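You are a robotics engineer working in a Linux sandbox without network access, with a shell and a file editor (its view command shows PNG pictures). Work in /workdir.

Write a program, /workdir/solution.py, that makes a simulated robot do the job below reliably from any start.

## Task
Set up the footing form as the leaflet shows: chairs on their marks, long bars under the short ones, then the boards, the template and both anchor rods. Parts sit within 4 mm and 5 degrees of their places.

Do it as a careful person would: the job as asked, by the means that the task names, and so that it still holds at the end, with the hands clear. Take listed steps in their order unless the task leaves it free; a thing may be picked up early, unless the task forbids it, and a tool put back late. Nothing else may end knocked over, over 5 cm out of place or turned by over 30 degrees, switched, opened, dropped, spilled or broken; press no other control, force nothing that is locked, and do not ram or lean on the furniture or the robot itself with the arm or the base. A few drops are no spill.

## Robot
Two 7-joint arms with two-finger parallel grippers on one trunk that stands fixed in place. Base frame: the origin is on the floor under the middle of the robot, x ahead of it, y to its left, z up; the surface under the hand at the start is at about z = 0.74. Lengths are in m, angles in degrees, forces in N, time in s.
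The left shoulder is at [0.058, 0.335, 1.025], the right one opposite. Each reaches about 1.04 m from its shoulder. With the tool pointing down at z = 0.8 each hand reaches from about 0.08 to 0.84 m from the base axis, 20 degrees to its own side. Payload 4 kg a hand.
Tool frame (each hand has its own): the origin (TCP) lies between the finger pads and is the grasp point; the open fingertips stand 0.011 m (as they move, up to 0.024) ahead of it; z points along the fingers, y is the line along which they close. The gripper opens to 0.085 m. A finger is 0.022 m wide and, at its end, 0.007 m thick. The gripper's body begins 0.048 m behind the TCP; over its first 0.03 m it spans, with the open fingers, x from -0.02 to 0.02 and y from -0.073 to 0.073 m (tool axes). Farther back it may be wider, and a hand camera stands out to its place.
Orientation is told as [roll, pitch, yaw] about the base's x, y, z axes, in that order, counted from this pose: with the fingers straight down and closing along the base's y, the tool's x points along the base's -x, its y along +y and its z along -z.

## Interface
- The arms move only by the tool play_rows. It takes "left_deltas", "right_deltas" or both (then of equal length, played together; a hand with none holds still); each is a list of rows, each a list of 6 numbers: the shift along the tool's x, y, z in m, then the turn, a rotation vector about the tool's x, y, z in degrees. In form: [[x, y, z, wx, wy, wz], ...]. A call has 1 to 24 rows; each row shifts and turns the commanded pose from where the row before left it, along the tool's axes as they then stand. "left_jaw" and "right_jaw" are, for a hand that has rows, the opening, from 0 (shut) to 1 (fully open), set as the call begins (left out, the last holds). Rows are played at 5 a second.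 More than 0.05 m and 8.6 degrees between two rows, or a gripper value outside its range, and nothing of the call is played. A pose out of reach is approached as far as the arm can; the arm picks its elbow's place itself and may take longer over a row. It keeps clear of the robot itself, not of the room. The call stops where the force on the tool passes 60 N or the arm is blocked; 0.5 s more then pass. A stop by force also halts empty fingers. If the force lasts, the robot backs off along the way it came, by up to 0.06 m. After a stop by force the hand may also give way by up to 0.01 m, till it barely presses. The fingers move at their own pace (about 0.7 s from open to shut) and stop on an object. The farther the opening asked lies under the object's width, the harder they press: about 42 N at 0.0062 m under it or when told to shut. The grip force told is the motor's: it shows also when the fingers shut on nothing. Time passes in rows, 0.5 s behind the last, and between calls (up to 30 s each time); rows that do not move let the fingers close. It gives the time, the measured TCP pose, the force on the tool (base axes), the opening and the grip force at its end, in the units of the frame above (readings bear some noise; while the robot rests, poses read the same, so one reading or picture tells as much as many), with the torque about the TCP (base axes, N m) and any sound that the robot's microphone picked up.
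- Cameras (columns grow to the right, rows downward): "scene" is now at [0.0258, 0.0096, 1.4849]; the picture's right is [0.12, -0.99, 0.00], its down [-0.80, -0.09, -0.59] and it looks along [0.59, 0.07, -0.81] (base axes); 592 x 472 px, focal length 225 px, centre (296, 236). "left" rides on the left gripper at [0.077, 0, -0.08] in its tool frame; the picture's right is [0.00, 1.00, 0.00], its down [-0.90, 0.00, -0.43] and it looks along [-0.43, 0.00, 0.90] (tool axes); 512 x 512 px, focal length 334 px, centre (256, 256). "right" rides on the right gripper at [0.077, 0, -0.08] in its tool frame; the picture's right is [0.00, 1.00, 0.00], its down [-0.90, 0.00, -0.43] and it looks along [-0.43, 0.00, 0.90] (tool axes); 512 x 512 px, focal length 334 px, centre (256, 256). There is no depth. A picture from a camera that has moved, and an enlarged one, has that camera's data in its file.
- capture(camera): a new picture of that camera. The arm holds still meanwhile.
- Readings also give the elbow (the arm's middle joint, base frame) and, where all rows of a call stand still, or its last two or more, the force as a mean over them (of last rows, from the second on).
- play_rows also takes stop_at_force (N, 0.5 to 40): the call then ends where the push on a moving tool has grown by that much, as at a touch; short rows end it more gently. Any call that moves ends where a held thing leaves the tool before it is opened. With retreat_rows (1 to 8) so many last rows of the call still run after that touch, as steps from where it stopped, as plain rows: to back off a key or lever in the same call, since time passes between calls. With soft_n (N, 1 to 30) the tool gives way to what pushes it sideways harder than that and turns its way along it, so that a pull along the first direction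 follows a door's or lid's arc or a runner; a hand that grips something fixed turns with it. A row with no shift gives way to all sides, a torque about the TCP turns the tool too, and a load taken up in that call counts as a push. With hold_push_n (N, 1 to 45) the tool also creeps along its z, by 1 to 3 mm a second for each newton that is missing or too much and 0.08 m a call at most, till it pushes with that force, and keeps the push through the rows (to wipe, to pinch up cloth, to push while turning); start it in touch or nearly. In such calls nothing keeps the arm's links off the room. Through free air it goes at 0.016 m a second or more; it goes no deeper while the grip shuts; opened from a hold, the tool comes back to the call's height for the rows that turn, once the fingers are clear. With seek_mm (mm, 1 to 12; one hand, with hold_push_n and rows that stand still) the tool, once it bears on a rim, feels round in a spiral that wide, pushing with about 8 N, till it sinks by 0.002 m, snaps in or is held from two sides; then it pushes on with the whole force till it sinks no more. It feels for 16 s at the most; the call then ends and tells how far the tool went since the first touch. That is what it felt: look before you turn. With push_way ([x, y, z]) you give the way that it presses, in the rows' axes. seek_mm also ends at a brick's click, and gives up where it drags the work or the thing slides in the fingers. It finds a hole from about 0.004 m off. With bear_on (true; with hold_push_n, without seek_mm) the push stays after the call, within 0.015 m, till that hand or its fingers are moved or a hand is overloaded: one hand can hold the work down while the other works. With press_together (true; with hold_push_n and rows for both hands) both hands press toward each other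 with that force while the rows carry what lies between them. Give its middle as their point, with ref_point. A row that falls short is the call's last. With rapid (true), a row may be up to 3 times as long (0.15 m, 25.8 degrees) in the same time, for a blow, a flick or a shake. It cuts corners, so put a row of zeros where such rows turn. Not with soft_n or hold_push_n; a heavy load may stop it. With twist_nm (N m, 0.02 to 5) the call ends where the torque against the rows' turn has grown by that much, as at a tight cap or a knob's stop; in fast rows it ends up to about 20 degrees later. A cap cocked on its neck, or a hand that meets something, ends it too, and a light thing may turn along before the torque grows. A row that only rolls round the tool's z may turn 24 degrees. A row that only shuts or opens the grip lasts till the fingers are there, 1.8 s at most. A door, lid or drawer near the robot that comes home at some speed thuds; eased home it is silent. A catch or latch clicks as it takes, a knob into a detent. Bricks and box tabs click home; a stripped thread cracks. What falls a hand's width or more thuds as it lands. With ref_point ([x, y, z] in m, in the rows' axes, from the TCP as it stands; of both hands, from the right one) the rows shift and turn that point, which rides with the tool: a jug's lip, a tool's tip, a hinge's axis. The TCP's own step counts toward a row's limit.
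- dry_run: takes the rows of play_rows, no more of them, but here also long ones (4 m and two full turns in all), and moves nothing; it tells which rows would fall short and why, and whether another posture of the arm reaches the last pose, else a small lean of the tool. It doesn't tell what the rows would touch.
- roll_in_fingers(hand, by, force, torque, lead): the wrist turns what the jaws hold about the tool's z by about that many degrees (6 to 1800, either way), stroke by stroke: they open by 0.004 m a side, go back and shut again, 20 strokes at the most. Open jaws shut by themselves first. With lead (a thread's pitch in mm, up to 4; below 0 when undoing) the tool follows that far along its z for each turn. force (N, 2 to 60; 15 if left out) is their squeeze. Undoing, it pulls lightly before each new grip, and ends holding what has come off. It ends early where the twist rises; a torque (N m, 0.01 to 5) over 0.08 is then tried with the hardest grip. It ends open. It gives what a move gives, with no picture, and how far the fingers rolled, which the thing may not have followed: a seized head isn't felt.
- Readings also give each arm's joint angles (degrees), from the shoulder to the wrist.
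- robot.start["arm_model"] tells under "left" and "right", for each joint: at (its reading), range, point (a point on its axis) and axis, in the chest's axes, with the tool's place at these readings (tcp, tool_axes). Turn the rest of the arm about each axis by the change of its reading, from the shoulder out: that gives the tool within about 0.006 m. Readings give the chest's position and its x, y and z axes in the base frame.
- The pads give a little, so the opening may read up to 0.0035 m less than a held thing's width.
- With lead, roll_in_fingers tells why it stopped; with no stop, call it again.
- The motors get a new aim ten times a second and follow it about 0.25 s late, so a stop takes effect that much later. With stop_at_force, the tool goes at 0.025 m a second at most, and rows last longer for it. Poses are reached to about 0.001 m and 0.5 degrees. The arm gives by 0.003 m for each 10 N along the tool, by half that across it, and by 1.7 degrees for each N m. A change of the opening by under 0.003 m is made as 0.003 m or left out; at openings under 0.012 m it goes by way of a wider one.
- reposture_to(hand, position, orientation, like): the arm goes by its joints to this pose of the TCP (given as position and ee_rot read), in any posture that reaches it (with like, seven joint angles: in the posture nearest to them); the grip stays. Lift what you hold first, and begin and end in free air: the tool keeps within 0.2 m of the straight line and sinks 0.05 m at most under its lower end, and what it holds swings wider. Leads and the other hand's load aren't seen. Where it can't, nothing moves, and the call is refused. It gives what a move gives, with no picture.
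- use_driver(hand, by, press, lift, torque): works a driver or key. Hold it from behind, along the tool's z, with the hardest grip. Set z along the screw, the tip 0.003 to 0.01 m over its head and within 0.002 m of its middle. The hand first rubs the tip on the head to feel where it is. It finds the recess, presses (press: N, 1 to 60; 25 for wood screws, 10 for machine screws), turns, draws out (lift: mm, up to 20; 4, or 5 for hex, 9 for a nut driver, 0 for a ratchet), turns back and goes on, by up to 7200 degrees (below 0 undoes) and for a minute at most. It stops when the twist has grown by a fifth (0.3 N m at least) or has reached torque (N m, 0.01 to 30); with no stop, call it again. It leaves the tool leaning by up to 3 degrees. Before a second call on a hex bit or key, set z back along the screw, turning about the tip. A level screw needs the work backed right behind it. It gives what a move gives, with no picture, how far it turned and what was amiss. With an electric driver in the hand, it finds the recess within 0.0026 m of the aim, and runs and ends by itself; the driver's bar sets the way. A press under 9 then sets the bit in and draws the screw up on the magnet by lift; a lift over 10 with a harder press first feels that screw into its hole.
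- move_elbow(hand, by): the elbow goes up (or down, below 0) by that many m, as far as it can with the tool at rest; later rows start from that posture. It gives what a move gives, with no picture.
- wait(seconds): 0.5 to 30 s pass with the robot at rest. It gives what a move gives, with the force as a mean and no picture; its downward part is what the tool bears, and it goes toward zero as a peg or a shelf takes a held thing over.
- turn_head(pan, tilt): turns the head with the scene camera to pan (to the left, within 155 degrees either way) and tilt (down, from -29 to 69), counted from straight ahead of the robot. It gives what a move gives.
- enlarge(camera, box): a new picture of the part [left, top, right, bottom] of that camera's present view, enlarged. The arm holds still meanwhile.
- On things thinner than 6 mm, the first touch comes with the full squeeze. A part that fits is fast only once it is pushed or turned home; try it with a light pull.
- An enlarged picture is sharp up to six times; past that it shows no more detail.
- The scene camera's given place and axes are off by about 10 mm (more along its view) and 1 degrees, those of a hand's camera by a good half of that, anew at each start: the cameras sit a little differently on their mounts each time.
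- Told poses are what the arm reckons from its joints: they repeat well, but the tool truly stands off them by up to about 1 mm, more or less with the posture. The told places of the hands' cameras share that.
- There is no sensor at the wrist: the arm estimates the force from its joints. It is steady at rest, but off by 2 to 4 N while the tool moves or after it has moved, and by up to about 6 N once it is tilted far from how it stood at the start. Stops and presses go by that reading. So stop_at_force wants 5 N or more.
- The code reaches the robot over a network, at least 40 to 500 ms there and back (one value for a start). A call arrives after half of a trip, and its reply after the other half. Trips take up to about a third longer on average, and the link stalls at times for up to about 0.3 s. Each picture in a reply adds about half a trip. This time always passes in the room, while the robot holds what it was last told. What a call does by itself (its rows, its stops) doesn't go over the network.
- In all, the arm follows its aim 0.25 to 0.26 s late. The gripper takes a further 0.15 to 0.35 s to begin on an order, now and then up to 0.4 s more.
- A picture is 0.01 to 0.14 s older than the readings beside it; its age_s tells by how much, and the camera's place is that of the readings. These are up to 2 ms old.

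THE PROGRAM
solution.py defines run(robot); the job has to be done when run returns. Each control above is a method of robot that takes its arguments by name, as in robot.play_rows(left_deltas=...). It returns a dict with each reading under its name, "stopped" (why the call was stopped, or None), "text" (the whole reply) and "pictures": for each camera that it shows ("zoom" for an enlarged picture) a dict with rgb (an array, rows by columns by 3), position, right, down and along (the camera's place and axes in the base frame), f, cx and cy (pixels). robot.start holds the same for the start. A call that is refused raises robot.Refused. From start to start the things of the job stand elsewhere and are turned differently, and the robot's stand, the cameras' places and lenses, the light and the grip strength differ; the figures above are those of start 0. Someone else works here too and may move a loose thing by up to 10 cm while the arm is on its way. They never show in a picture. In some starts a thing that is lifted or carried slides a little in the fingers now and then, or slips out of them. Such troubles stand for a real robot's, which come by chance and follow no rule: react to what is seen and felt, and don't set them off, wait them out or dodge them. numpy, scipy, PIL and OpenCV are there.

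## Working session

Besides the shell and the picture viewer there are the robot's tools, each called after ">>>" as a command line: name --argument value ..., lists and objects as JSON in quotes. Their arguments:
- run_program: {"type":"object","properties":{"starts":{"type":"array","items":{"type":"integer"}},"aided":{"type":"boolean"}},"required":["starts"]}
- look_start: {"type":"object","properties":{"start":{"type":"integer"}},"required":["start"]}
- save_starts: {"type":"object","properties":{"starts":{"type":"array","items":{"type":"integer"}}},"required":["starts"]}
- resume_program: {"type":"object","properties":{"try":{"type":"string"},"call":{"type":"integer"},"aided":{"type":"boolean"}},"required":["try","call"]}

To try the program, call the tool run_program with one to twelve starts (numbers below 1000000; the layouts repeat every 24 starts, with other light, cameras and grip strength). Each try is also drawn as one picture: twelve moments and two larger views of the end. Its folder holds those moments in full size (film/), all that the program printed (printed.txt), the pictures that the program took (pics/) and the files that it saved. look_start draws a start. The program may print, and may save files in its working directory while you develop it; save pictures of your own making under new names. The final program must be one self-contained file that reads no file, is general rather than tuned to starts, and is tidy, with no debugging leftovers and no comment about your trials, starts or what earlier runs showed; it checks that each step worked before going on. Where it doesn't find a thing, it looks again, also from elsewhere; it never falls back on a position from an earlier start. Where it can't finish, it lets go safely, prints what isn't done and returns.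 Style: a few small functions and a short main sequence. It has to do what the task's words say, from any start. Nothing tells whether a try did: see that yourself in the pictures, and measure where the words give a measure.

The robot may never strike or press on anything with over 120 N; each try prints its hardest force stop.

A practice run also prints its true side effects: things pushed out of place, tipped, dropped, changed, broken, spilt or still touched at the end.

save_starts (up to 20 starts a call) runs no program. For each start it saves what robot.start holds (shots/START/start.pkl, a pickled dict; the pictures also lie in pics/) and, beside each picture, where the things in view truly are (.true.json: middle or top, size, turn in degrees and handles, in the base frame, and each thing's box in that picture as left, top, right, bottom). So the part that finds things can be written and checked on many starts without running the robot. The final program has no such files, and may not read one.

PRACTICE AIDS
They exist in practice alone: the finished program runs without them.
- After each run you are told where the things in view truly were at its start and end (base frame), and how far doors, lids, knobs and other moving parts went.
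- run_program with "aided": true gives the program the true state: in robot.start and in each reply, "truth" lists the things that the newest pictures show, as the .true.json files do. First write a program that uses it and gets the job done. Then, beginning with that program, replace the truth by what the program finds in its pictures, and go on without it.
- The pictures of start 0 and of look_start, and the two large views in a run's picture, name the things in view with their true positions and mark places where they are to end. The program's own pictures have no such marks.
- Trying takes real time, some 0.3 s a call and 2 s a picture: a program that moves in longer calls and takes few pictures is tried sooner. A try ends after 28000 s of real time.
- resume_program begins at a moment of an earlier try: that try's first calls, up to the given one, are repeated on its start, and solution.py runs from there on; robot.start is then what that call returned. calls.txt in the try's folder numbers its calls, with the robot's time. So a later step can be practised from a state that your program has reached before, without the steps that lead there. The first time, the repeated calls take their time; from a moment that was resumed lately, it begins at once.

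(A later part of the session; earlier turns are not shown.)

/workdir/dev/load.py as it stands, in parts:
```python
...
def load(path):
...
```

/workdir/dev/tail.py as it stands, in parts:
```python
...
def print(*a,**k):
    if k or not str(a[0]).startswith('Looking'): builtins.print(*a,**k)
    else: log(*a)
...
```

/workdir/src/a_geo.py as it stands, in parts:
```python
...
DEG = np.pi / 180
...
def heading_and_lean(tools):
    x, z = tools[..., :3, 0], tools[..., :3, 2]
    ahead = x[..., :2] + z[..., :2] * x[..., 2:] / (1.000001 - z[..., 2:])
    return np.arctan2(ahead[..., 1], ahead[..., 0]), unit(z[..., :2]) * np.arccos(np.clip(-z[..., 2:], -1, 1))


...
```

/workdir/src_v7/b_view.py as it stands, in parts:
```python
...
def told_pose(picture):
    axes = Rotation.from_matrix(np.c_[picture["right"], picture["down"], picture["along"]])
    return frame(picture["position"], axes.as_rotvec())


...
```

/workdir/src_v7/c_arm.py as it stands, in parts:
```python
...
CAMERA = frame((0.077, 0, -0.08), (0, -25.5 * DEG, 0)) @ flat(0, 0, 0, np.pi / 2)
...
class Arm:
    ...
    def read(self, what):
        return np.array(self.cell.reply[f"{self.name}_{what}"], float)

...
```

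>>> run_program --starts '[132,133,134,135,136,137,138,139,140,141,142,143]'

```text
start 132: the program ran to its end; ended at 812 s after 597 calls; force stops 0; side effects: none; picture: runs/024_start132/film.png
truly, at the start (base frame, m): casting board middle [0.621, 0.111, 0.753], turned -89.0 degrees; bar chair middle [0.457, -0.315, 0.77], turned -75.0 degrees; bar chair middle [0.484, -0.404, 0.77], turned -16.0 degrees; bar chair middle [0.696, -0.432, 0.77], turned 78.0 degrees; bar chair middle [0.701, -0.34, 0.77], turned 162.0 degrees; long rebar middle [0.579, -0.133, 0.759], turned 10.0 degrees; long rebar middle [0.593, -0.216, 0.759], turned 10.0 degrees; short rebar middle [0.87, -0.146, 0.746], turned 58.0 degrees; short rebar middle [0.6, -0.258, 0.759], turned 10.0 degrees; short form board middle [0.636, 0.336, 0.792], turned 0.0 degrees; short form board middle [0.649, 0.386, 0.792], turned 5.0 degrees; long form board middle [0.726, 0.438, 0.784], turned 0.0 degrees; long form board middle [0.646, 0.482, 0.784], turned 2.0 degrees; anchor template middle [0.777, 0.563, 0.749], turned -177.0 degrees; anchor rod middle [0.637, -0.453, 0.754], turned -51.0 degrees; anchor rod middle [0.564, -0.391, 0.753], turned 71.0 degrees
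truly, at the end (base frame, m): casting board middle [0.621, 0.111, 0.753], turned -89.0 degrees; bar chair middle [0.67, 0.186, 0.782], turned 1.0 degrees; bar chair middle [0.572, 0.035, 0.782], turned 1.0 degrees; bar chair middle [0.57, 0.186, 0.782], turned 91.0 degrees; bar chair middle [0.671, 0.037, 0.782], turned -179.0 degrees; long rebar middle [0.571, 0.111, 0.788], turned 91.0 degrees; long rebar middle [0.671, 0.112, 0.788], turned 90.0 degrees; short rebar middle [0.622, 0.185, 0.801], turned 1.0 degrees; short rebar middle [0.622, 0.036, 0.801], turned 1.0 degrees; short form board middle [0.619, 0.246, 0.804], turned 1.0 degrees; short form board middle [0.623, -0.026, 0.804], turned 1.0 degrees; long form board middle [0.732, 0.111, 0.796], turned -89.0 degrees; long form board middle [0.51, 0.108, 0.796], turned -89.0 degrees; anchor template middle [0.622, 0.11, 0.85], turned 91.0 degrees; anchor rod middle [0.622, 0.145, 0.837], turned -38.0 degrees; anchor rod middle [0.623, 0.075, 0.837], turned -21.0 degrees
The form is set up.

start 133: the program ran to its end; ended at 7347 s after 3536 calls; force stops 0; side effects: none; picture: runs/024_start133/film.png
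truly, at the start (base frame, m): casting board middle [0.627, 0.042, 0.753], turned -89.0 degrees; bar chair middle [0.466, -0.36, 0.77], turned 62.0 degrees; bar chair middle [0.746, -0.352, 0.77], turned 68.0 degrees; bar chair middle [0.466, -0.426, 0.77], turned -180.0 degrees; bar chair middle [0.888, -0.316, 0.77], turned -31.0 degrees; long rebar middle [0.585, -0.182, 0.759], turned 0.0 degrees; long rebar middle [0.585, -0.266, 0.759], turned 0.0 degrees; short rebar middle [0.662, -0.467, 0.746], turned -149.0 degrees; short rebar middle [0.585, -0.308, 0.759], turned 0.0 degrees; short form board middle [0.649, 0.275, 0.792], turned -8.0 degrees; short form board middle [0.64, 0.33, 0.792], turned 0.0 degrees; long form board middle [0.675, 0.37, 0.784], turned -2.0 degrees; long form board middle [0.728, 0.432, 0.784], turned -1.0 degrees; anchor template middle [0.664, 0.574, 0.749], turned 25.0 degrees; anchor rod middle [0.532, -0.368, 0.755], turned -41.0 degrees; anchor rod middle [0.83, 0.014, 0.753], turned 175.0 degrees
truly, at the end (base frame, m): casting board middle [0.627, 0.042, 0.753], turned -89.0 degrees; bar chair middle [0.677, 0.12, 0.782], turned 87.0 degrees; bar chair middle [0.677, -0.032, 0.782], turned 90.0 degrees; bar chair middle [0.569, -0.012, 0.782], turned 178.0 degrees; bar chair middle [0.579, 0.131, 0.782], turned -3.0 degrees; long rebar middle [0.574, 0.064, 0.788], turned 86.0 degrees; long rebar middle [0.744, -0.543, 0.746], turned 0.0 degrees; short rebar middle [0.501, -0.464, 0.746], turned 90.0 degrees; short rebar middle [0.781, -0.425, 0.746], turned -67.0 degrees; short form board middle [0.565, 0.492, 0.793], turned 20.0 degrees; short form board middle [0.64, 0.33, 0.792], turned 0.0 degrees; long form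 board middle [0.675, 0.37, 0.784], turned -2.0 degrees; long form board middle [0.728, 0.432, 0.784], turned -1.0 degrees; anchor template middle [0.664, 0.574, 0.749], turned 25.0 degrees; anchor rod middle [0.578, -0.466, 0.753], turned -157.0 degrees; anchor rod middle [0.706, -0.424, 0.753], turned -179.0 degrees
Looking again: the short bar did not come up
Looking again: the short board does not show in the fingers
Looking again: the chair is not where it should be
Looking again: the chair is not where it should be
Looking again: the fingers did not close on the short bar
Looking again: the fingers did not close on the short bar
Looking again: the fingers did not close on the short bar
Looking again: the fingers did not close on the short bar
Looking again: the fingers did not close on the short bar
Looking again: the fingers did not close on the short bar
Looking again: the chair does not come to sit
Looking again: the fingers did not close on the short bar
Looking again: there is no way to move the chair
Looking again: the short bar is not where it should be
Looking again: the fingers did not close on the short bar
Looking again: the fingers did not close on the short bar
Looking again: the fingers did not close on the short bar
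Looking again: there is no way to move the chair
Looking again: the fingers did not close on the short bar
Looking again: the fingers did not close on the short bar
Looking again: the fingers did not close on the short bar
Looking again: the fingers did not close on the short bar
Looking again: the chair does not come to sit
Looking again: the short bar did not come up
Looking again: the short bar is not where it should be
Looking again: no chair is to be seen
Looking again: no chair is to be seen
Looking again: no chair is to be seen
Looking again: no chair is to be seen
Looking again: no chair is to be seen
Not in place: 2 x long board, 2 x short board, 1 x template, 2 x chair, 2 x long bar, 2 x short bar, 2 x rod

start 134: the program ran to its end; ended at 1058 s after 718 calls; force stops 0; side effects: none; picture: runs/024_start134/film.png
truly, at the start (base frame, m): casting board middle [0.695, -0.023, 0.753], turned 180.0 degrees; bar chair middle [0.715, -0.548, 0.77], turned 102.0 degrees; bar chair middle [0.65, -0.479, 0.77], turned -97.0 degrees; bar chair middle [0.666, -0.612, 0.77], turned 98.0 degrees; long rebar middle [0.603, -0.271, 0.759], turned 8.0 degrees; long rebar middle [0.615, -0.354, 0.759], turned 8.0 degrees; short rebar middle [0.609, -0.312, 0.759], turned 8.0 degrees; short rebar middle [0.542, -0.539, 0.746], turned -45.0 degrees; short form board middle [0.733, 0.168, 0.792], turned 1.0 degrees; short form board middle [0.713, 0.234, 0.792], turned 3.0 degrees; long form board middle [0.68, 0.28, 0.784], turned 0.0 degrees; long form board middle [0.714, 0.328, 0.784], turned -3.0 degrees; anchor template middle [0.71, 0.424, 0.749], turned 11.0 degrees; anchor rod middle [0.74, -0.4, 0.753], turned -178.0 degrees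; anchor rod middle [0.888, -0.348, 0.753], turned 146.0 degrees; bar rest middle [0.612, -0.333, 0.751], turned -82.0 degrees
truly, at the end (base frame, m): casting board middle [0.695, -0.023, 0.753], turned 180.0 degrees; bar chair middle [0.62, 0.027, 0.782], turned 90.0 degrees; bar chair middle [0.62, -0.073, 0.782], turned -90.0 degrees; bar chair middle [0.77, -0.073, 0.782], turned 0.0 degrees; bar chair middle [0.771, 0.026, 0.782], turned 89.0 degrees; long rebar middle [0.696, 0.027, 0.788], turned 0.0 degrees; long rebar middle [0.696, -0.074, 0.788], turned 0.0 degrees; short rebar middle [0.77, -0.023, 0.801], turned 89.0 degrees; short rebar middle [0.62, -0.023, 0.801], turned 90.0 degrees; short form board middle [0.83, -0.024, 0.804], turned 90.0 degrees; short form board middle [0.558, -0.023, 0.804], turned -90.0 degrees; long form board middle [0.694, 0.088, 0.796], turned 0.0 degrees; long form board middle [0.694, -0.134, 0.796], turned 0.0 degrees; anchor template middle [0.695, -0.024, 0.85], turned 0.0 degrees; anchor rod middle [0.659, -0.023, 0.837], turned 41.0 degrees; anchor rod middle [0.73, -0.023, 0.837], turned 164.0 degrees
Looking again: the left arm did not get there
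Looking again: the short bar is not where it should be
The form is set up.

start 135: the program ran to its end; ended at 1022 s after 681 calls; force stops 0; side effects: none; picture: runs/024_start135/film.png
truly, at the start (base frame, m): casting board middle [0.667, 0.104, 0.753], turned -86.0 degrees; bar chair middle [0.637, -0.337, 0.77], turned -27.0 degrees; bar chair middle [0.549, -0.36, 0.77], turned 87.0 degrees; bar chair middle [0.635, -0.453, 0.77], turned -146.0 degrees; bar chair middle [0.748, -0.349, 0.77], turned 79.0 degrees; long rebar middle [0.456, -0.215, 0.746], turned -88.0 degrees; long rebar middle [0.694, -0.402, 0.746], turned 93.0 degrees; short rebar middle [0.569, -0.184, 0.759], turned -3.0 degrees; short rebar middle [0.565, -0.268, 0.759], turned -3.0 degrees; short form board middle [0.646, 0.34, 0.792], turned -2.0 degrees; short form board middle [0.64, 0.38, 0.792], turned 0.0 degrees; long form board middle [0.745, 0.431, 0.784], turned 2.0 degrees; long form board middle [0.704, 0.485, 0.784], turned 4.0 degrees; anchor template middle [0.691, 0.662, 0.749], turned 37.0 degrees; anchor rod middle [0.812, -0.254, 0.753], turned 91.0 degrees; anchor rod middle [0.822, -0.2, 0.753], turned 57.0 degrees
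truly, at the end (base frame, m): casting board middle [0.667, 0.104, 0.753], turned -86.0 degrees; bar chair middle [0.712, 0.183, 0.782], turned 4.0 degrees; bar chair middle [0.612, 0.175, 0.782], turned 94.0 degrees; bar chair middle [0.622, 0.026, 0.782], turned -86.0 degrees; bar chair middle [0.723, 0.033, 0.782], turned 94.0 degrees; long rebar middle [0.718, 0.108, 0.788], turned -86.0 degrees; long rebar middle [0.618, 0.101, 0.788], turned -86.0 degrees; short rebar middle [0.674, 0.029, 0.801], turned 4.0 degrees; short rebar middle [0.663, 0.178, 0.801], turned 4.0 degrees; short form board middle [0.677, -0.033, 0.804], turned 4.0 degrees; short form board middle [0.658, 0.24, 0.804], turned 4.0 degrees; long form board middle [0.778, 0.111, 0.796], turned -86.0 degrees; long form board middle [0.558, 0.096, 0.797], turned -86.0 degrees; anchor template middle [0.667, 0.104, 0.85], turned -86.0 degrees; anchor rod middle [0.669, 0.069, 0.837], turned -3.0 degrees; anchor rod middle [0.664, 0.139, 0.837], turned 42.0 degrees
Looking again: the chair is not where it should be
The form is set up.

start 136: the program ran to its end; ended at 1594 s after 907 calls; force stops 0; side effects: none; picture: runs/024_start136/film.png
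truly, at the start (base frame, m): casting board middle [0.636, 0.053, 0.753], turned -86.0 degrees; bar chair middle [0.764, -0.484, 0.77], turned -164.0 degrees; bar chair middle [0.911, -0.405, 0.77], turned 17.0 degrees; bar chair middle [0.551, -0.432, 0.77], turned -166.0 degrees; bar chair middle [0.63, -0.467, 0.77], turned 148.0 degrees; long rebar middle [0.567, -0.188, 0.759], turned -7.0 degrees; long rebar middle [0.557, -0.272, 0.759], turned -7.0 degrees; short rebar middle [0.675, -0.391, 0.746], turned -10.0 degrees; short rebar middle [0.552, -0.313, 0.759], turned -7.0 degrees; short form board middle [0.632, 0.289, 0.792], turned -3.0 degrees; short form board middle [0.629, 0.333, 0.792], turned -1.0 degrees; long form board middle [0.756, 0.376, 0.784], turned 2.0 degrees; long form board middle [0.64, 0.43, 0.784], turned 0.0 degrees; anchor template middle [0.678, 0.589, 0.749], turned 34.0 degrees; anchor rod middle [0.82, -0.387, 0.753], turned -116.0 degrees; anchor rod middle [0.833, -0.45, 0.753], turned 96.0 degrees
truly, at the end (base frame, m): casting board middle [0.636, 0.053, 0.753], turned -86.0 degrees; bar chair middle [0.581, 0.125, 0.782], turned -86.0 degrees; bar chair middle [0.681, 0.132, 0.782], turned 4.0 degrees; bar chair middle [0.591, -0.025, 0.782], turned -176.0 degrees; bar chair middle [0.692, -0.017, 0.782], turned -176.0 degrees; long rebar middle [0.586, 0.05, 0.788], turned 94.0 degrees; long rebar middle [0.686, 0.057, 0.788], turned -86.0 degrees; short rebar middle [0.642, -0.02, 0.801], turned 4.0 degrees; short rebar middle [0.631, 0.128, 0.801], turned 4.0 degrees; short form board middle [0.645, -0.082, 0.804], turned 4.0 degrees; short form board middle [0.626, 0.19, 0.804], turned 4.0 degrees; long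 form board middle [0.746, 0.062, 0.796], turned -86.0 degrees; long form board middle [0.525, 0.046, 0.796], turned -86.0 degrees; anchor template middle [0.636, 0.054, 0.85], turned -86.0 degrees; anchor rod middle [0.639, 0.02, 0.837], turned -173.0 degrees; anchor rod middle [0.634, 0.089, 0.837], turned 74.0 degrees
Looking again: the chair did not come up
Looking again: the right arm did not get there
Looking again: the chair is not where it should be
Looking again: the chair does not show in the fingers
The form is set up.

start 137: the program ran to its end; ended at 1617 s after 1115 calls; force stops 0; side effects: none; picture: runs/024_start137/film.png
truly, at the start (base frame, m): casting board middle [0.658, 0.097, 0.753], turned -91.0 degrees; bar chair middle [0.851, -0.342, 0.77], turned -17.0 degrees; bar chair middle [0.484, -0.366, 0.77], turned -95.0 degrees; bar chair middle [0.65, -0.343, 0.77], turned -13.0 degrees; bar chair middle [0.733, -0.381, 0.77], turned 134.0 degrees; long rebar middle [0.585, -0.132, 0.759], turned 0.0 degrees; long rebar middle [0.585, -0.216, 0.759], turned 0.0 degrees; short rebar middle [0.585, -0.174, 0.759], turned 0.0 degrees; short rebar middle [0.62, -0.442, 0.746], turned 6.0 degrees; short form board middle [0.683, 0.327, 0.792], turned 7.0 degrees; short form board middle [0.64, 0.38, 0.792], turned 0.0 degrees; long form board middle [0.622, 0.433, 0.784], turned 2.0 degrees; long form board middle [0.624, 0.489, 0.784], turned -1.0 degrees; anchor template middle [0.639, 0.588, 0.749], turned -7.0 degrees; anchor rod middle [0.83, -0.238, 0.753], turned -174.0 degrees; anchor rod middle [0.759, -0.279, 0.753], turned 91.0 degrees
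truly, at the end (base frame, m): casting board middle [0.658, 0.097, 0.753], turned -91.0 degrees; bar chair middle [0.608, 0.022, 0.782], turned -1.0 degrees; bar chair middle [0.711, 0.17, 0.782], turned -1.0 degrees; bar chair middle [0.705, 0.021, 0.782], turned -1.0 degrees; bar chair middle [0.61, 0.173, 0.782], turned 179.0 degrees; long rebar middle [0.609, 0.097, 0.788], turned 89.0 degrees; long rebar middle [0.708, 0.096, 0.788], turned -92.0 degrees; short rebar middle [0.662, 0.171, 0.801], turned -1.0 degrees; short rebar middle [0.657, 0.022, 0.801], turned -1.0 degrees; short form board middle [0.661, 0.234, 0.804], turned -1.0 degrees; short form board middle [0.655, -0.039, 0.804], turned -1.0 degrees; long form board middle [0.547, 0.1, 0.796], turned -91.0 degrees; long form board middle [0.769, 0.095, 0.796], turned -91.0 degrees; anchor template middle [0.658, 0.098, 0.85], turned -91.0 degrees; anchor rod middle [0.659, 0.133, 0.837], turned -43.0 degrees; anchor rod middle [0.658, 0.063, 0.837], turned -26.0 degrees
Looking again: the chair is not where it should be
Looking again: the short bar seems to have been pushed from its place
Looking again: there is no way to move the short bar
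Looking again: the short bar seems to have been pushed from its place
The form is set up.

start 138: the program ran to its end; ended at 1004 s after 606 calls; force stops 0; side effects: none; picture: runs/024_start138/film.png
truly, at the start (base frame, m): casting board middle [0.639, -0.045, 0.753], turned -95.0 degrees; bar chair middle [0.731, -0.509, 0.77], turned -36.0 degrees; bar chair middle [0.54, -0.53, 0.77], turned -166.0 degrees; bar chair middle [0.934, -0.369, 0.77], turned 147.0 degrees; bar chair middle [0.834, -0.352, 0.77], turned -84.0 degrees; long rebar middle [0.591, -0.287, 0.759], turned 1.0 degrees; long rebar middle [0.593, -0.371, 0.759], turned 1.0 degrees; short rebar middle [0.592, -0.329, 0.759], turned 1.0 degrees; short rebar middle [0.471, -0.518, 0.746], turned 91.0 degrees; short form board middle [0.627, 0.187, 0.792], turned -2.0 degrees; short form board middle [0.619, 0.24, 0.792], turned 1.0 degrees; long form board middle [0.668, 0.294, 0.784], turned 0.0 degrees; long form board middle [0.64, 0.33, 0.784], turned 0.0 degrees; anchor template middle [0.679, 0.44, 0.749], turned 172.0 degrees; anchor rod middle [0.641, -0.532, 0.753], turned 98.0 degrees; anchor rod middle [0.696, -0.583, 0.753], turned -123.0 degrees
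truly, at the end (base frame, m): casting board middle [0.639, -0.045, 0.753], turned -95.0 degrees; bar chair middle [0.682, -0.124, 0.782], turned -6.0 degrees; bar chair middle [0.597, 0.035, 0.782], turned 175.0 degrees; bar chair middle [0.583, -0.115, 0.782], turned 175.0 degrees; bar chair middle [0.697, 0.026, 0.782], turned -96.0 degrees; long rebar middle [0.59, -0.04, 0.788], turned 84.0 degrees; long rebar middle [0.69, -0.049, 0.788], turned 84.0 degrees; short rebar middle [0.647, 0.029, 0.801], turned -5.0 degrees; short rebar middle [0.633, -0.12, 0.801], turned 175.0 degrees; short form board middle [0.627, -0.181, 0.804], turned -5.0 degrees; short form board middle [0.651, 0.091, 0.804], turned -5.0 degrees; long form board middle [0.529, -0.036, 0.796], turned -95.0 degrees; long form board middle [0.749, -0.055, 0.796], turned -95.0 degrees; anchor template middle [0.638, -0.046, 0.85], turned 85.0 degrees; anchor rod middle [0.636, -0.081, 0.837], turned 158.0 degrees; anchor rod middle [0.641, -0.01, 0.837], turned 17.0 degrees
The form is set up.

start 139: the program ran to its end; ended at 895 s after 654 calls; force stops 0; side effects: none; picture: runs/024_start139/film.png
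truly, at the start (base frame, m): casting board middle [0.646, 0.096, 0.753], turned -91.0 degrees; bar chair middle [0.501, -0.446, 0.77], turned -141.0 degrees; bar chair middle [0.698, -0.452, 0.77], turned -172.0 degrees; bar chair middle [0.765, -0.321, 0.77], turned -117.0 degrees; bar chair middle [0.919, -0.298, 0.77], turned 152.0 degrees; long rebar middle [0.571, -0.158, 0.759], turned 5.0 degrees; long rebar middle [0.578, -0.242, 0.759], turned 5.0 degrees; short rebar middle [0.575, -0.2, 0.759], turned 5.0 degrees; short rebar middle [0.582, -0.284, 0.759], turned 5.0 degrees; short form board middle [0.645, 0.332, 0.792], turned 1.0 degrees; short form board middle [0.659, 0.373, 0.792], turned 0.0 degrees; long form board middle [0.659, 0.429, 0.784], turned -4.0 degrees; long form board middle [0.64, 0.48, 0.784], turned 0.0 degrees; anchor template middle [0.756, 0.591, 0.749], turned 156.0 degrees; anchor rod middle [0.857, -0.151, 0.753], turned -76.0 degrees; anchor rod middle [0.629, -0.436, 0.753], turned -127.0 degrees
truly, at the end (base frame, m): casting board middle [0.646, 0.096, 0.753], turned -91.0 degrees; bar chair middle [0.596, 0.172, 0.782], turned 179.0 degrees; bar chair middle [0.697, 0.17, 0.782], turned 179.0 degrees; bar chair middle [0.693, 0.02, 0.782], turned -92.0 degrees; bar chair middle [0.595, 0.023, 0.782], turned 178.0 degrees; long rebar middle [0.596, 0.098, 0.788], turned 89.0 degrees; long rebar middle [0.695, 0.095, 0.788], turned 89.0 degrees; short rebar middle [0.649, 0.17, 0.801], turned -1.0 degrees; short rebar middle [0.644, 0.022, 0.801], turned -2.0 degrees; short form board middle [0.649, 0.232, 0.804], turned -1.0 degrees; short form board middle [0.643, -0.041, 0.804], turned -1.0 degrees; long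 form board middle [0.757, 0.093, 0.796], turned -91.0 degrees; long form board middle [0.535, 0.098, 0.796], turned -91.0 degrees; anchor template middle [0.646, 0.096, 0.85], turned 89.0 degrees; anchor rod middle [0.645, 0.061, 0.837], turned -108.0 degrees; anchor rod middle [0.647, 0.131, 0.837], turned -2.0 degrees
Looking again: the right arm did not get there
The form is set up.

start 140: the program ran to its end; ended at 1060 s after 720 calls; force stops 0; side effects: none; picture: runs/024_start140/film.png
truly, at the start (base frame, m): casting board middle [0.654, -0.011, 0.753], turned 5.0 degrees; bar chair middle [0.603, -0.508, 0.77], turned -141.0 degrees; bar chair middle [0.793, -0.553, 0.77], turned -104.0 degrees; bar chair middle [0.584, -0.44, 0.77], turned -11.0 degrees; bar chair middle [0.513, -0.47, 0.77], turned -164.0 degrees; long rebar middle [0.575, -0.241, 0.759], turned 7.0 degrees; long rebar middle [0.586, -0.325, 0.759], turned 7.0 degrees; short rebar middle [0.862, -0.427, 0.746], turned 120.0 degrees; short rebar middle [0.591, -0.366, 0.759], turned 7.0 degrees; short form board middle [0.665, 0.201, 0.792], turned -1.0 degrees; short form board middle [0.614, 0.286, 0.792], turned 3.0 degrees; long form board middle [0.661, 0.342, 0.784], turned 1.0 degrees; long form board middle [0.629, 0.38, 0.784], turned 0.0 degrees; anchor template middle [0.636, 0.503, 0.749], turned 154.0 degrees; anchor rod middle [0.911, -0.227, 0.753], turned 40.0 degrees; anchor rod middle [0.667, -0.496, 0.753], turned -147.0 degrees
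truly, at the end (base frame, m): casting board middle [0.654, -0.011, 0.753], turned 5.0 degrees; bar chair middle [0.583, -0.066, 0.782], turned -85.0 degrees; bar chair middle [0.725, 0.046, 0.782], turned -85.0 degrees; bar chair middle [0.733, -0.054, 0.782], turned 5.0 degrees; bar chair middle [0.575, 0.033, 0.782], turned -175.0 degrees; long rebar middle [0.651, 0.04, 0.788], turned 5.0 degrees; long rebar middle [0.66, -0.06, 0.788], turned 5.0 degrees; short rebar middle [0.58, -0.018, 0.801], turned -85.0 degrees; short rebar middle [0.73, -0.005, 0.801], turned 95.0 degrees; short form board middle [0.79, 0.001, 0.804], turned -86.0 degrees; short form board middle [0.518, -0.023, 0.804], turned -85.0 degrees; long form board middle [0.663, -0.122, 0.796], turned 5.0 degrees; long form board middle [0.645, 0.099, 0.797], turned 5.0 degrees; anchor template middle [0.654, -0.012, 0.85], turned -175.0 degrees; anchor rod middle [0.619, -0.014, 0.837], turned -155.0 degrees; anchor rod middle [0.689, -0.009, 0.837], turned 150.0 degrees
Looking again: the right arm did not get there
Looking again: the left arm did not get there
The form is set up.

start 141: the program ran to its end; ended at 936 s after 702 calls; force stops 0; side effects: none; picture: runs/024_start141/film.png
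truly, at the start (base frame, m): casting board middle [0.628, 0.049, 0.753], turned -92.0 degrees; bar chair middle [0.53, -0.437, 0.77], turned 88.0 degrees; bar chair middle [0.557, -0.378, 0.77], turned -84.0 degrees; bar chair middle [0.729, -0.372, 0.77], turned -108.0 degrees; bar chair middle [0.915, -0.278, 0.77], turned 30.0 degrees; long rebar middle [0.57, -0.187, 0.759], turned 0.0 degrees; long rebar middle [0.768, -0.427, 0.746], turned -3.0 degrees; short rebar middle [0.57, -0.229, 0.759], turned 0.0 degrees; short rebar middle [0.57, -0.313, 0.759], turned 0.0 degrees; short form board middle [0.631, 0.291, 0.792], turned 2.0 degrees; short form board middle [0.63, 0.342, 0.792], turned 3.0 degrees; long form board middle [0.651, 0.388, 0.784], turned 1.0 degrees; long form board middle [0.64, 0.43, 0.784], turned 0.0 degrees; anchor template middle [0.683, 0.52, 0.749], turned 176.0 degrees; anchor rod middle [0.586, -0.454, 0.753], turned 27.0 degrees; anchor rod middle [0.813, -0.223, 0.753], turned 175.0 degrees
truly, at the end (base frame, m): casting board middle [0.628, 0.049, 0.753], turned -92.0 degrees; bar chair middle [0.58, 0.126, 0.782], turned 88.0 degrees; bar chair middle [0.676, -0.027, 0.782], turned -2.0 degrees; bar chair middle [0.681, 0.123, 0.782], turned -92.0 degrees; bar chair middle [0.576, -0.025, 0.782], turned -1.0 degrees; long rebar middle [0.579, 0.051, 0.788], turned 88.0 degrees; long rebar middle [0.678, 0.049, 0.788], turned 88.0 degrees; short rebar middle [0.631, 0.124, 0.801], turned -2.0 degrees; short rebar middle [0.627, -0.025, 0.801], turned -2.0 degrees; short form board middle [0.632, 0.185, 0.804], turned -2.0 degrees; short form board middle [0.623, -0.087, 0.804], turned -2.0 degrees; long form board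 middle [0.517, 0.053, 0.797], turned -92.0 degrees; long form board middle [0.739, 0.045, 0.796], turned -92.0 degrees; anchor template middle [0.627, 0.049, 0.85], turned 88.0 degrees; anchor rod middle [0.626, 0.014, 0.837], turned 58.0 degrees; anchor rod middle [0.629, 0.084, 0.837], turned 142.0 degrees
Looking again: the chair is not where it should be
Looking again: the long bar is not where it should be
The form is set up.

start 142: the program ran to its end; ended at 929 s after 635 calls; force stops 0; side effects: none; picture: runs/024_start142/film.png
truly, at the start (base frame, m): casting board middle [0.648, 0.046, 0.753], turned 0.0 degrees; bar chair middle [0.593, -0.458, 0.77], turned -70.0 degrees; bar chair middle [0.801, -0.215, 0.77], turned 73.0 degrees; bar chair middle [0.513, -0.431, 0.77], turned -50.0 degrees; long rebar middle [0.58, -0.173, 0.759], turned -3.0 degrees; long rebar middle [0.576, -0.257, 0.759], turned -3.0 degrees; short rebar middle [0.438, -0.168, 0.746], turned 89.0 degrees; short rebar middle [0.574, -0.299, 0.759], turned -3.0 degrees; short form board middle [0.605, 0.272, 0.792], turned -3.0 degrees; short form board middle [0.652, 0.327, 0.792], turned 1.0 degrees; long form board middle [0.651, 0.376, 0.784], turned -2.0 degrees; long form board middle [0.643, 0.434, 0.784], turned -5.0 degrees; anchor template middle [0.625, 0.595, 0.749], turned -171.0 degrees; anchor rod middle [0.704, -0.432, 0.753], turned -2.0 degrees; anchor rod middle [0.778, -0.286, 0.753], turned 5.0 degrees; bar rest middle [0.577, -0.236, 0.751], turned -93.0 degrees
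truly, at the end (base frame, m): casting board middle [0.648, 0.046, 0.753], turned 0.0 degrees; bar chair middle [0.724, -0.005, 0.782], turned -90.0 degrees; bar chair middle [0.724, 0.096, 0.782], turned 90.0 degrees; bar chair middle [0.572, 0.097, 0.782], turned 0.0 degrees; bar chair middle [0.574, -0.004, 0.782], turned -90.0 degrees; long rebar middle [0.65, -0.003, 0.788], turned 0.0 degrees; long rebar middle [0.649, 0.096, 0.788], turned 0.0 degrees; short rebar middle [0.724, 0.045, 0.801], turned 90.0 degrees; short rebar middle [0.573, 0.046, 0.801], turned 91.0 degrees; short form board middle [0.784, 0.045, 0.804], turned -90.0 degrees; short form board middle [0.511, 0.047, 0.804], turned -90.0 degrees; long form board middle [0.648, 0.157, 0.796], turned 0.0 degrees; long form board middle [0.647, -0.065, 0.796], turned 0.0 degrees; anchor template middle [0.648, 0.046, 0.85], turned 180.0 degrees; anchor rod middle [0.613, 0.047, 0.837], turned -160.0 degrees; anchor rod middle [0.683, 0.046, 0.837], turned -163.0 degrees
Looking again: the short bar is not where it should be
The form is set up.

start 143: the program ran to its end; ended at 882 s after 650 calls; force stops 0; side effects: none; picture: runs/024_start143/film.png
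truly, at the start (base frame, m): casting board middle [0.626, 0.061, 0.753], turned -88.0 degrees; bar chair middle [0.909, -0.322, 0.77], turned 27.0 degrees; bar chair middle [0.581, -0.419, 0.77], turned 19.0 degrees; bar chair middle [0.755, -0.352, 0.77], turned -165.0 degrees; bar chair middle [0.777, -0.449, 0.77], turned 4.0 degrees; long rebar middle [0.594, -0.188, 0.759], turned 3.0 degrees; long rebar middle [0.598, -0.272, 0.759], turned 3.0 degrees; short rebar middle [0.596, -0.23, 0.759], turned 3.0 degrees; short rebar middle [0.6, -0.314, 0.759], turned 3.0 degrees; short form board middle [0.587, 0.283, 0.792], turned -1.0 degrees; short form board middle [0.695, 0.336, 0.792], turned -1.0 degrees; long form board middle [0.623, 0.392, 0.784], turned -1.0 degrees; long form board middle [0.64, 0.43, 0.784], turned 0.0 degrees; anchor template middle [0.697, 0.517, 0.749], turned -174.0 degrees; anchor rod middle [0.816, -0.246, 0.753], turned 177.0 degrees; anchor rod middle [0.821, -0.153, 0.753], turned 69.0 degrees
truly, at the end (base frame, m): casting board middle [0.626, 0.062, 0.753], turned -88.0 degrees; bar chair middle [0.575, 0.135, 0.782], turned 2.0 degrees; bar chair middle [0.579, -0.015, 0.782], turned 2.0 degrees; bar chair middle [0.673, 0.139, 0.782], turned -178.0 degrees; bar chair middle [0.678, -0.012, 0.782], turned 2.0 degrees; long rebar middle [0.577, 0.061, 0.788], turned 91.0 degrees; long rebar middle [0.676, 0.064, 0.788], turned 92.0 degrees; short rebar middle [0.629, -0.013, 0.801], turned 2.0 degrees; short rebar middle [0.623, 0.137, 0.801], turned 2.0 degrees; short form board middle [0.62, 0.198, 0.804], turned 2.0 degrees; short form board middle [0.631, -0.074, 0.804], turned 2.0 degrees; long form board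 middle [0.514, 0.058, 0.796], turned -88.0 degrees; long form board middle [0.737, 0.066, 0.796], turned -88.0 degrees; anchor template middle [0.625, 0.062, 0.85], turned 92.0 degrees; anchor rod middle [0.626, 0.026, 0.837], turned 39.0 degrees; anchor rod middle [0.623, 0.098, 0.837], turned 84.0 degrees
Looking again: the chair is not where it should be
The form is set up.
```

```bash
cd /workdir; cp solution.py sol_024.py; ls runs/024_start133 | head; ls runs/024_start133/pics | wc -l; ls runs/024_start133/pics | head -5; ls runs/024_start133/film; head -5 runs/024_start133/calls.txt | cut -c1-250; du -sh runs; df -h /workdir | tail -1
```

```text
calls.txt
film
film.png
pics
printed.txt
solution.py
1928
000_left.json
000_left.png
000_right.json
000_right.png
000_scene.json
00_0s.png
01_101s.png
02_292s.png
03_688s.png
04_1159s.png
05_1784s.png
06_2452s.png
07_3202s.png
08_3938s.png
09_4839s.png
10_5973s.png
11_7347s.png
1 1.2 s turn_head
2 8.9 s reposture_to
3 17.1 s reposture_to
4 17.2 s capture
5 17.5 s enlarge
9.5G	runs
/dev/vda        252G   11G   71G  14% /
```

View /workdir/runs/024_start133/film.png

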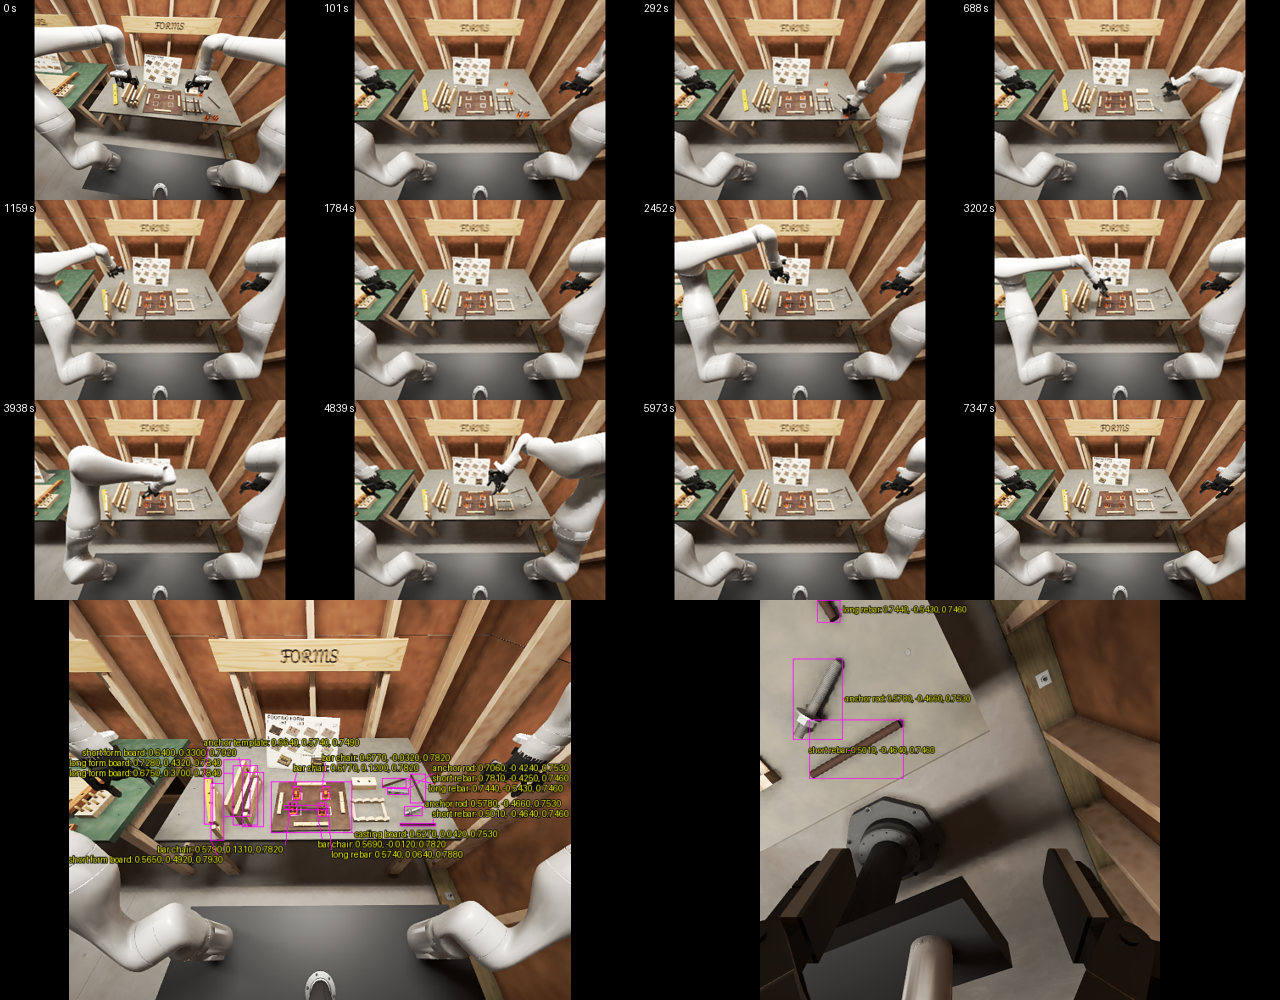

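```bash
cd /workdir/runs/024_start133; awk '$2>780 && $2<1080 && $4!="play_rows" && $4!="dry_run" {printf "%s:%s:%s ", $1,$2,substr($4,1,3)}' calls.txt; echo; ls pics | grep png | sed -n 100,190p | tr '\n' ' '; cat /workdir/dev/mont.py
```

```text
552:785.0:rep 557:792.7:cap 560:795.8:cap 563:798.5:cap 565:800.4:cap 568:803.6:cap 571:806.2:cap 576:815.8:cap 579:818.9:cap 581:820.6:cap 583:822.5:cap 586:827.1:cap 588:829.8:cap 590:832.3:cap 594:839.8:enl 595:840.0:enl 596:840.3:enl 599:872.0:cap 602:876.6:cap 605:883.8:cap 610:893.0:cap 613:898.4:cap 617:906.7:cap 622:947.3:cap 625:952.0:cap 628:959.4:cap 634:971.3:cap 637:975.8:cap 640:983.1:cap 645:1024.2:cap 648:1028.9:cap 651:1036.0:cap 657:1050.7:cap 660:1055.3:cap 663:1062.6:cap 
1241_right.png 1246_right.png 1249_right.png 1252_right.png 1259_right.png 1263_right.png 1273_right.png 127_right.png 1284_left.png 1288_left.png 128_zoom.png 1304_left.png 1307_left.png 1310_left.png 1312_left.png 1315_left.png 1318_left.png 1324_right.png 1327_right.png 1329_right.png 1331_right.png 1333_right.png 1336_right.png 1339_right.png 1343_zoom.png 1344_zoom.png 1345_zoom.png 1349_left.png 1352_left.png 1355_left.png 135_left.png 1360_right.png 1363_right.png 1366_right.png 1373_left.png 1376_left.png 1379_left.png 1385_right.png 1388_right.png 1391_right.png 1397_left.png 1401_left.png 140_left.png 1419_left.png 1422_left.png 1424_left.png 1426_left.png 1430_left.png 1433_left.png 1439_right.png 1441_right.png 1444_right.png 1447_right.png 1450_right.png 1453_right.png 1456_right.png 1460_zoom.png 1461_zoom.png 1462_zoom.png 1465_right.png 1468_right.png 1471_right.png 1478_right.png 1481_right.png 1484_right.png 1490_right.png 1493_right.png 1496_right.png 1502_left.png 1506_left.png 1521_left.png 1524_left.png 1527_left.png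 1529_left.png 1533_left.png 1536_left.png 153_left.png 1543_right.png 1546_right.png 1549_right.png 154_zoom.png 1551_right.png 1553_right.png 1556_right.png 1559_right.png 1563_zoom.png 1564_zoom.png 1565_zoom.png 156_left.png 1570_right.png 1573_right.png import cv2,numpy as np,sys
def mont(files,out,cols=3,size=512,flip=False):
    L=[]
    for f in files:
        a=cv2.imread(f) if isinstance(f,str) else f
        if a is None: print('missing',f); a=np.zeros((size,size,3),np.uint8)
        s=size/max(a.shape[:2]); a=cv2.resize(a,None,fx=s,fy=s,interpolation=cv2.INTER_AREA)
        if flip: a=a[::-1,::-1]
        b=np.zeros((size,size,3),np.uint8); b[:a.shape[0],:a.shape[1]]=a[:size,:size]
        if isinstance(f,str): cv2.putText(b,f.split('/')[-1][:-4],(4,14),0,0.5,(0,255,0),1)
        L.append(b)
    while len(L)%cols: L.append(L[0]*0)
    cv2.imwrite(out,np.vstack([np.hstack(L[i:i+cols]) for i in range(0,len(L),cols)]))
if __name__=='__main__':
    mont(sys.argv[4:],sys.argv[1],int(sys.argv[2]),int(sys.argv[3]))
```

```bash
cd /workdir/runs/024_start133; awk '$1>470 && $1<556 {printf "%s:%s:%s ", $1,$2,substr($4,1,3)}' calls.txt; echo; F=$(ls pics/*.png | sed 's/pics\///' | sort -n | awk -F_ '$1>505 && $1<572' | head -16 | sed 's/^/pics\//'); python3 /workdir/dev/mont.py /tmp/m.jpg 4 390 $F
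```

```text
471:658.5:pla 472:660.4:pla 473:660.5:cap 474:661.4:dry 475:663.0:pla 476:665.7:pla 477:667.2:pla 478:668.8:pla 479:669.8:pla 480:670.9:pla 481:674.6:pla 482:676.4:pla 483:676.6:cap 484:679.0:pla 485:680.4:pla 486:682.1:pla 487:683.8:pla 488:688.1:dry 489:689.2:pla 490:691.7:pla 491:692.6:pla 492:692.7:cap 493:693.1:dry 494:694.0:pla 495:695.1:pla 496:695.3:cap 497:695.7:dry 498:697.5:pla 499:698.4:pla 500:700.9:pla 501:702.8:pla 502:704.0:pla 503:705.1:pla 504:706.2:pla 505:710.5:pla 506:711.6:pla 507:711.8:cap 508:714.2:pla 509:715.7:pla 510:717.3:pla 511:719.2:pla 512:721.5:pla 513:723.5:pla 514:724.4:pla 515:724.5:dry 516:727.8:pla 517:730.0:pla 518:730.2:cap 519:730.7:dry 520:731.6:pla 521:732.6:pla 522:732.8:cap 523:733.2:dry 524:735.0:pla 525:735.9:pla 526:736.7:pla 527:740.0:pla 528:742.2:pla 529:743.6:pla 530:744.8:pla 531:745.9:pla 532:748.4:pla 533:749.4:pla 534:749.6:cap 535:749.9:enl 536:753.8:pla 537:753.9:cap 538:754.2:enl 539:758.8:pla 540:759.0:cap 541:759.3:enl 542:766.9:pla 543:770.7:pla 544:771.9:pla 545:772.0:cap 546:773.6:pla 547:775.1:pla 548:776.8:pla 549:779.4:pla 550:780.5:pla 551:781.8:pla 552:785.0:rep 553:786.1:pla 554:787.1:pla 555:790.7:pla 
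```

View /tmp/m.jpg

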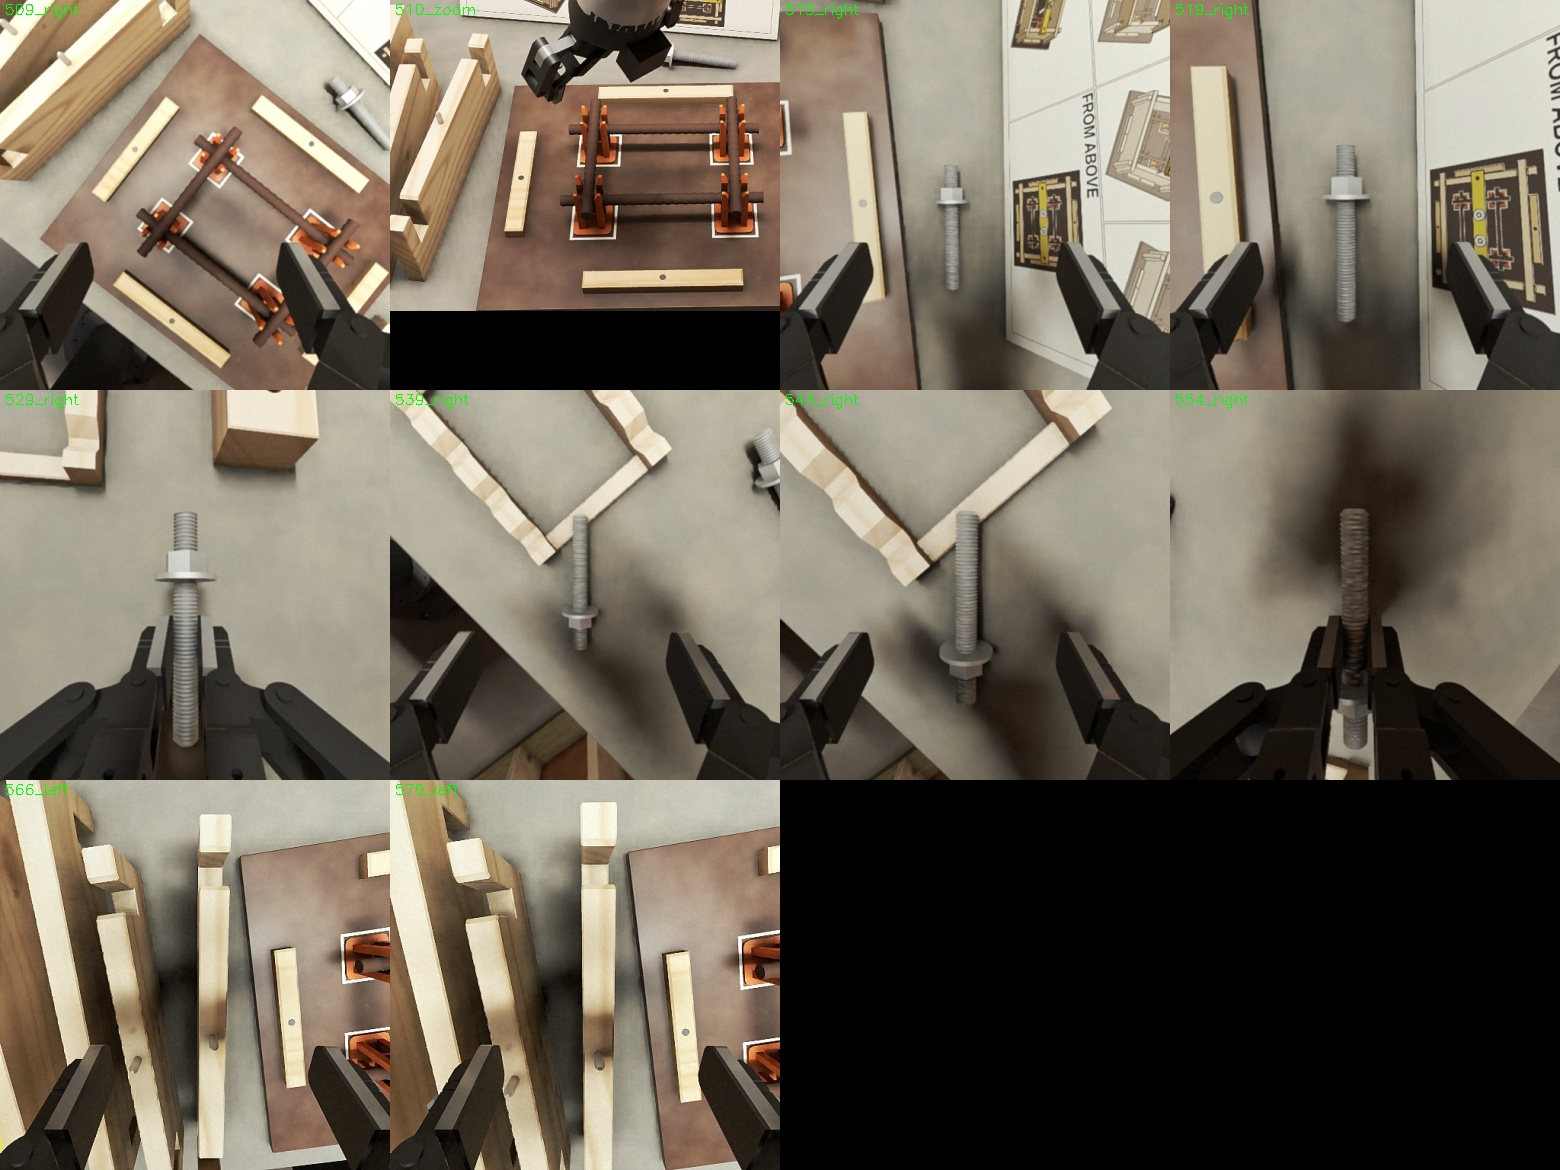

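```bash
cd /workdir/runs/024_start133; F=$(ls pics/*.png | sed 's/pics\///' | sort -n | awk -F_ '$1>572' | head -7 | sed 's/^/pics\//'); G=$(ls pics/*zoom.png | sed 's/pics\///' | sort -n | awk -F_ '$1>620' | sed -n 2p | sed 's/^/pics\//'); python3 /workdir/dev/mont.py /tmp/m.jpg 4 390 $F $G
```

```text
(no output)
```

View /tmp/m.jpg

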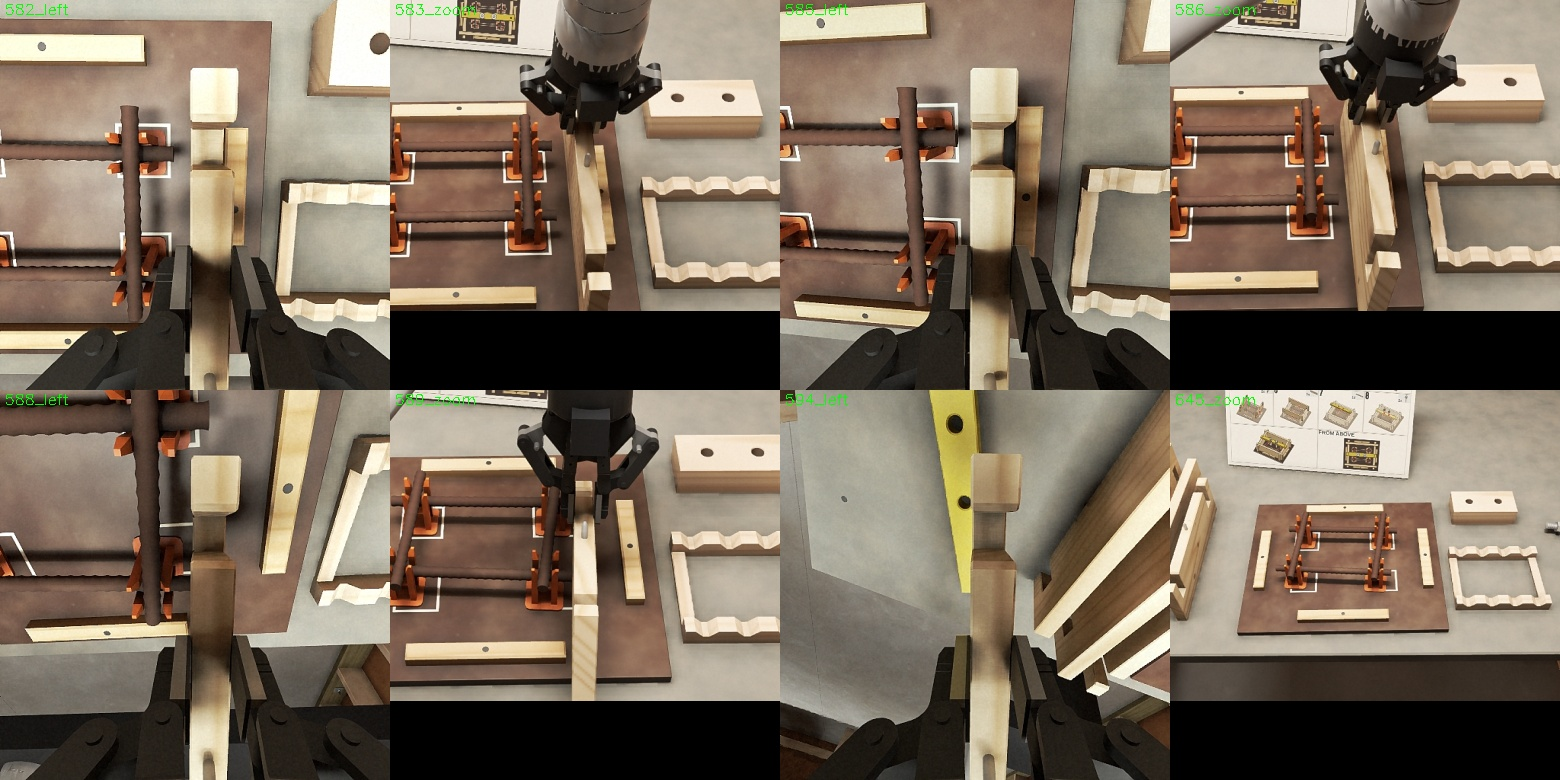

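```bash
cd /workdir; cat runs/024_start133/pics/582_left.json | head -c 600; echo; cat > dev/pp.py <<'EOF'
exec(open('dev/load.py').read())
import json
def pic(run,name):
    j=json.load(open(f'{run}/pics/{name}.json')); return j
if __name__=='__main__':
    for n in sys.argv[2:]:
        j=pic(sys.argv[1],n); P=told_pose(j)@inv(CAMERA); h,l=heading_and_lean(P)
        print(n,P[:3,3].round(4),f'head {h/DEG:.1f}',(l/DEG).round(1))
EOF
python3 dev/pp.py runs/024_start133 566_left 570_left 582_left 585_left 588_left 594_left; python3 dev/mont.py /tmp/m.jpg 2 780 runs/024_start133/pics/{582_left,583_zoom,585_left,586_zoom}.png
```

```text
{"position": [0.6741, -0.087, 0.9918], "right": [0.0109, -0.9999, 0.0008], "down": [-0.9855, -0.0107, 0.1698], "along": [-0.1698, -0.0026, -0.9855], "f": 334.1, "cx": 256.0, "cy": 256.0, "age_s": 0.072}
566_left [0.6666 0.2774 0.905 ] head -8.3 [14.7 -2.2]
570_left [0.6681 0.273  0.8852] head -8.7 [14.7 -2.3]
582_left [ 0.6217 -0.0876  0.8939] head 0.6 [15.7  0.1]
585_left [ 0.6206 -0.0949  0.884 ] head -0.8 [9.6 6.9]
588_left [ 0.5897 -0.0587  0.8853] head -3.1 [-11.7   0.3]
594_left [0.6545 0.5084 0.963 ] head 20.2 [-15.4   5. ]
```

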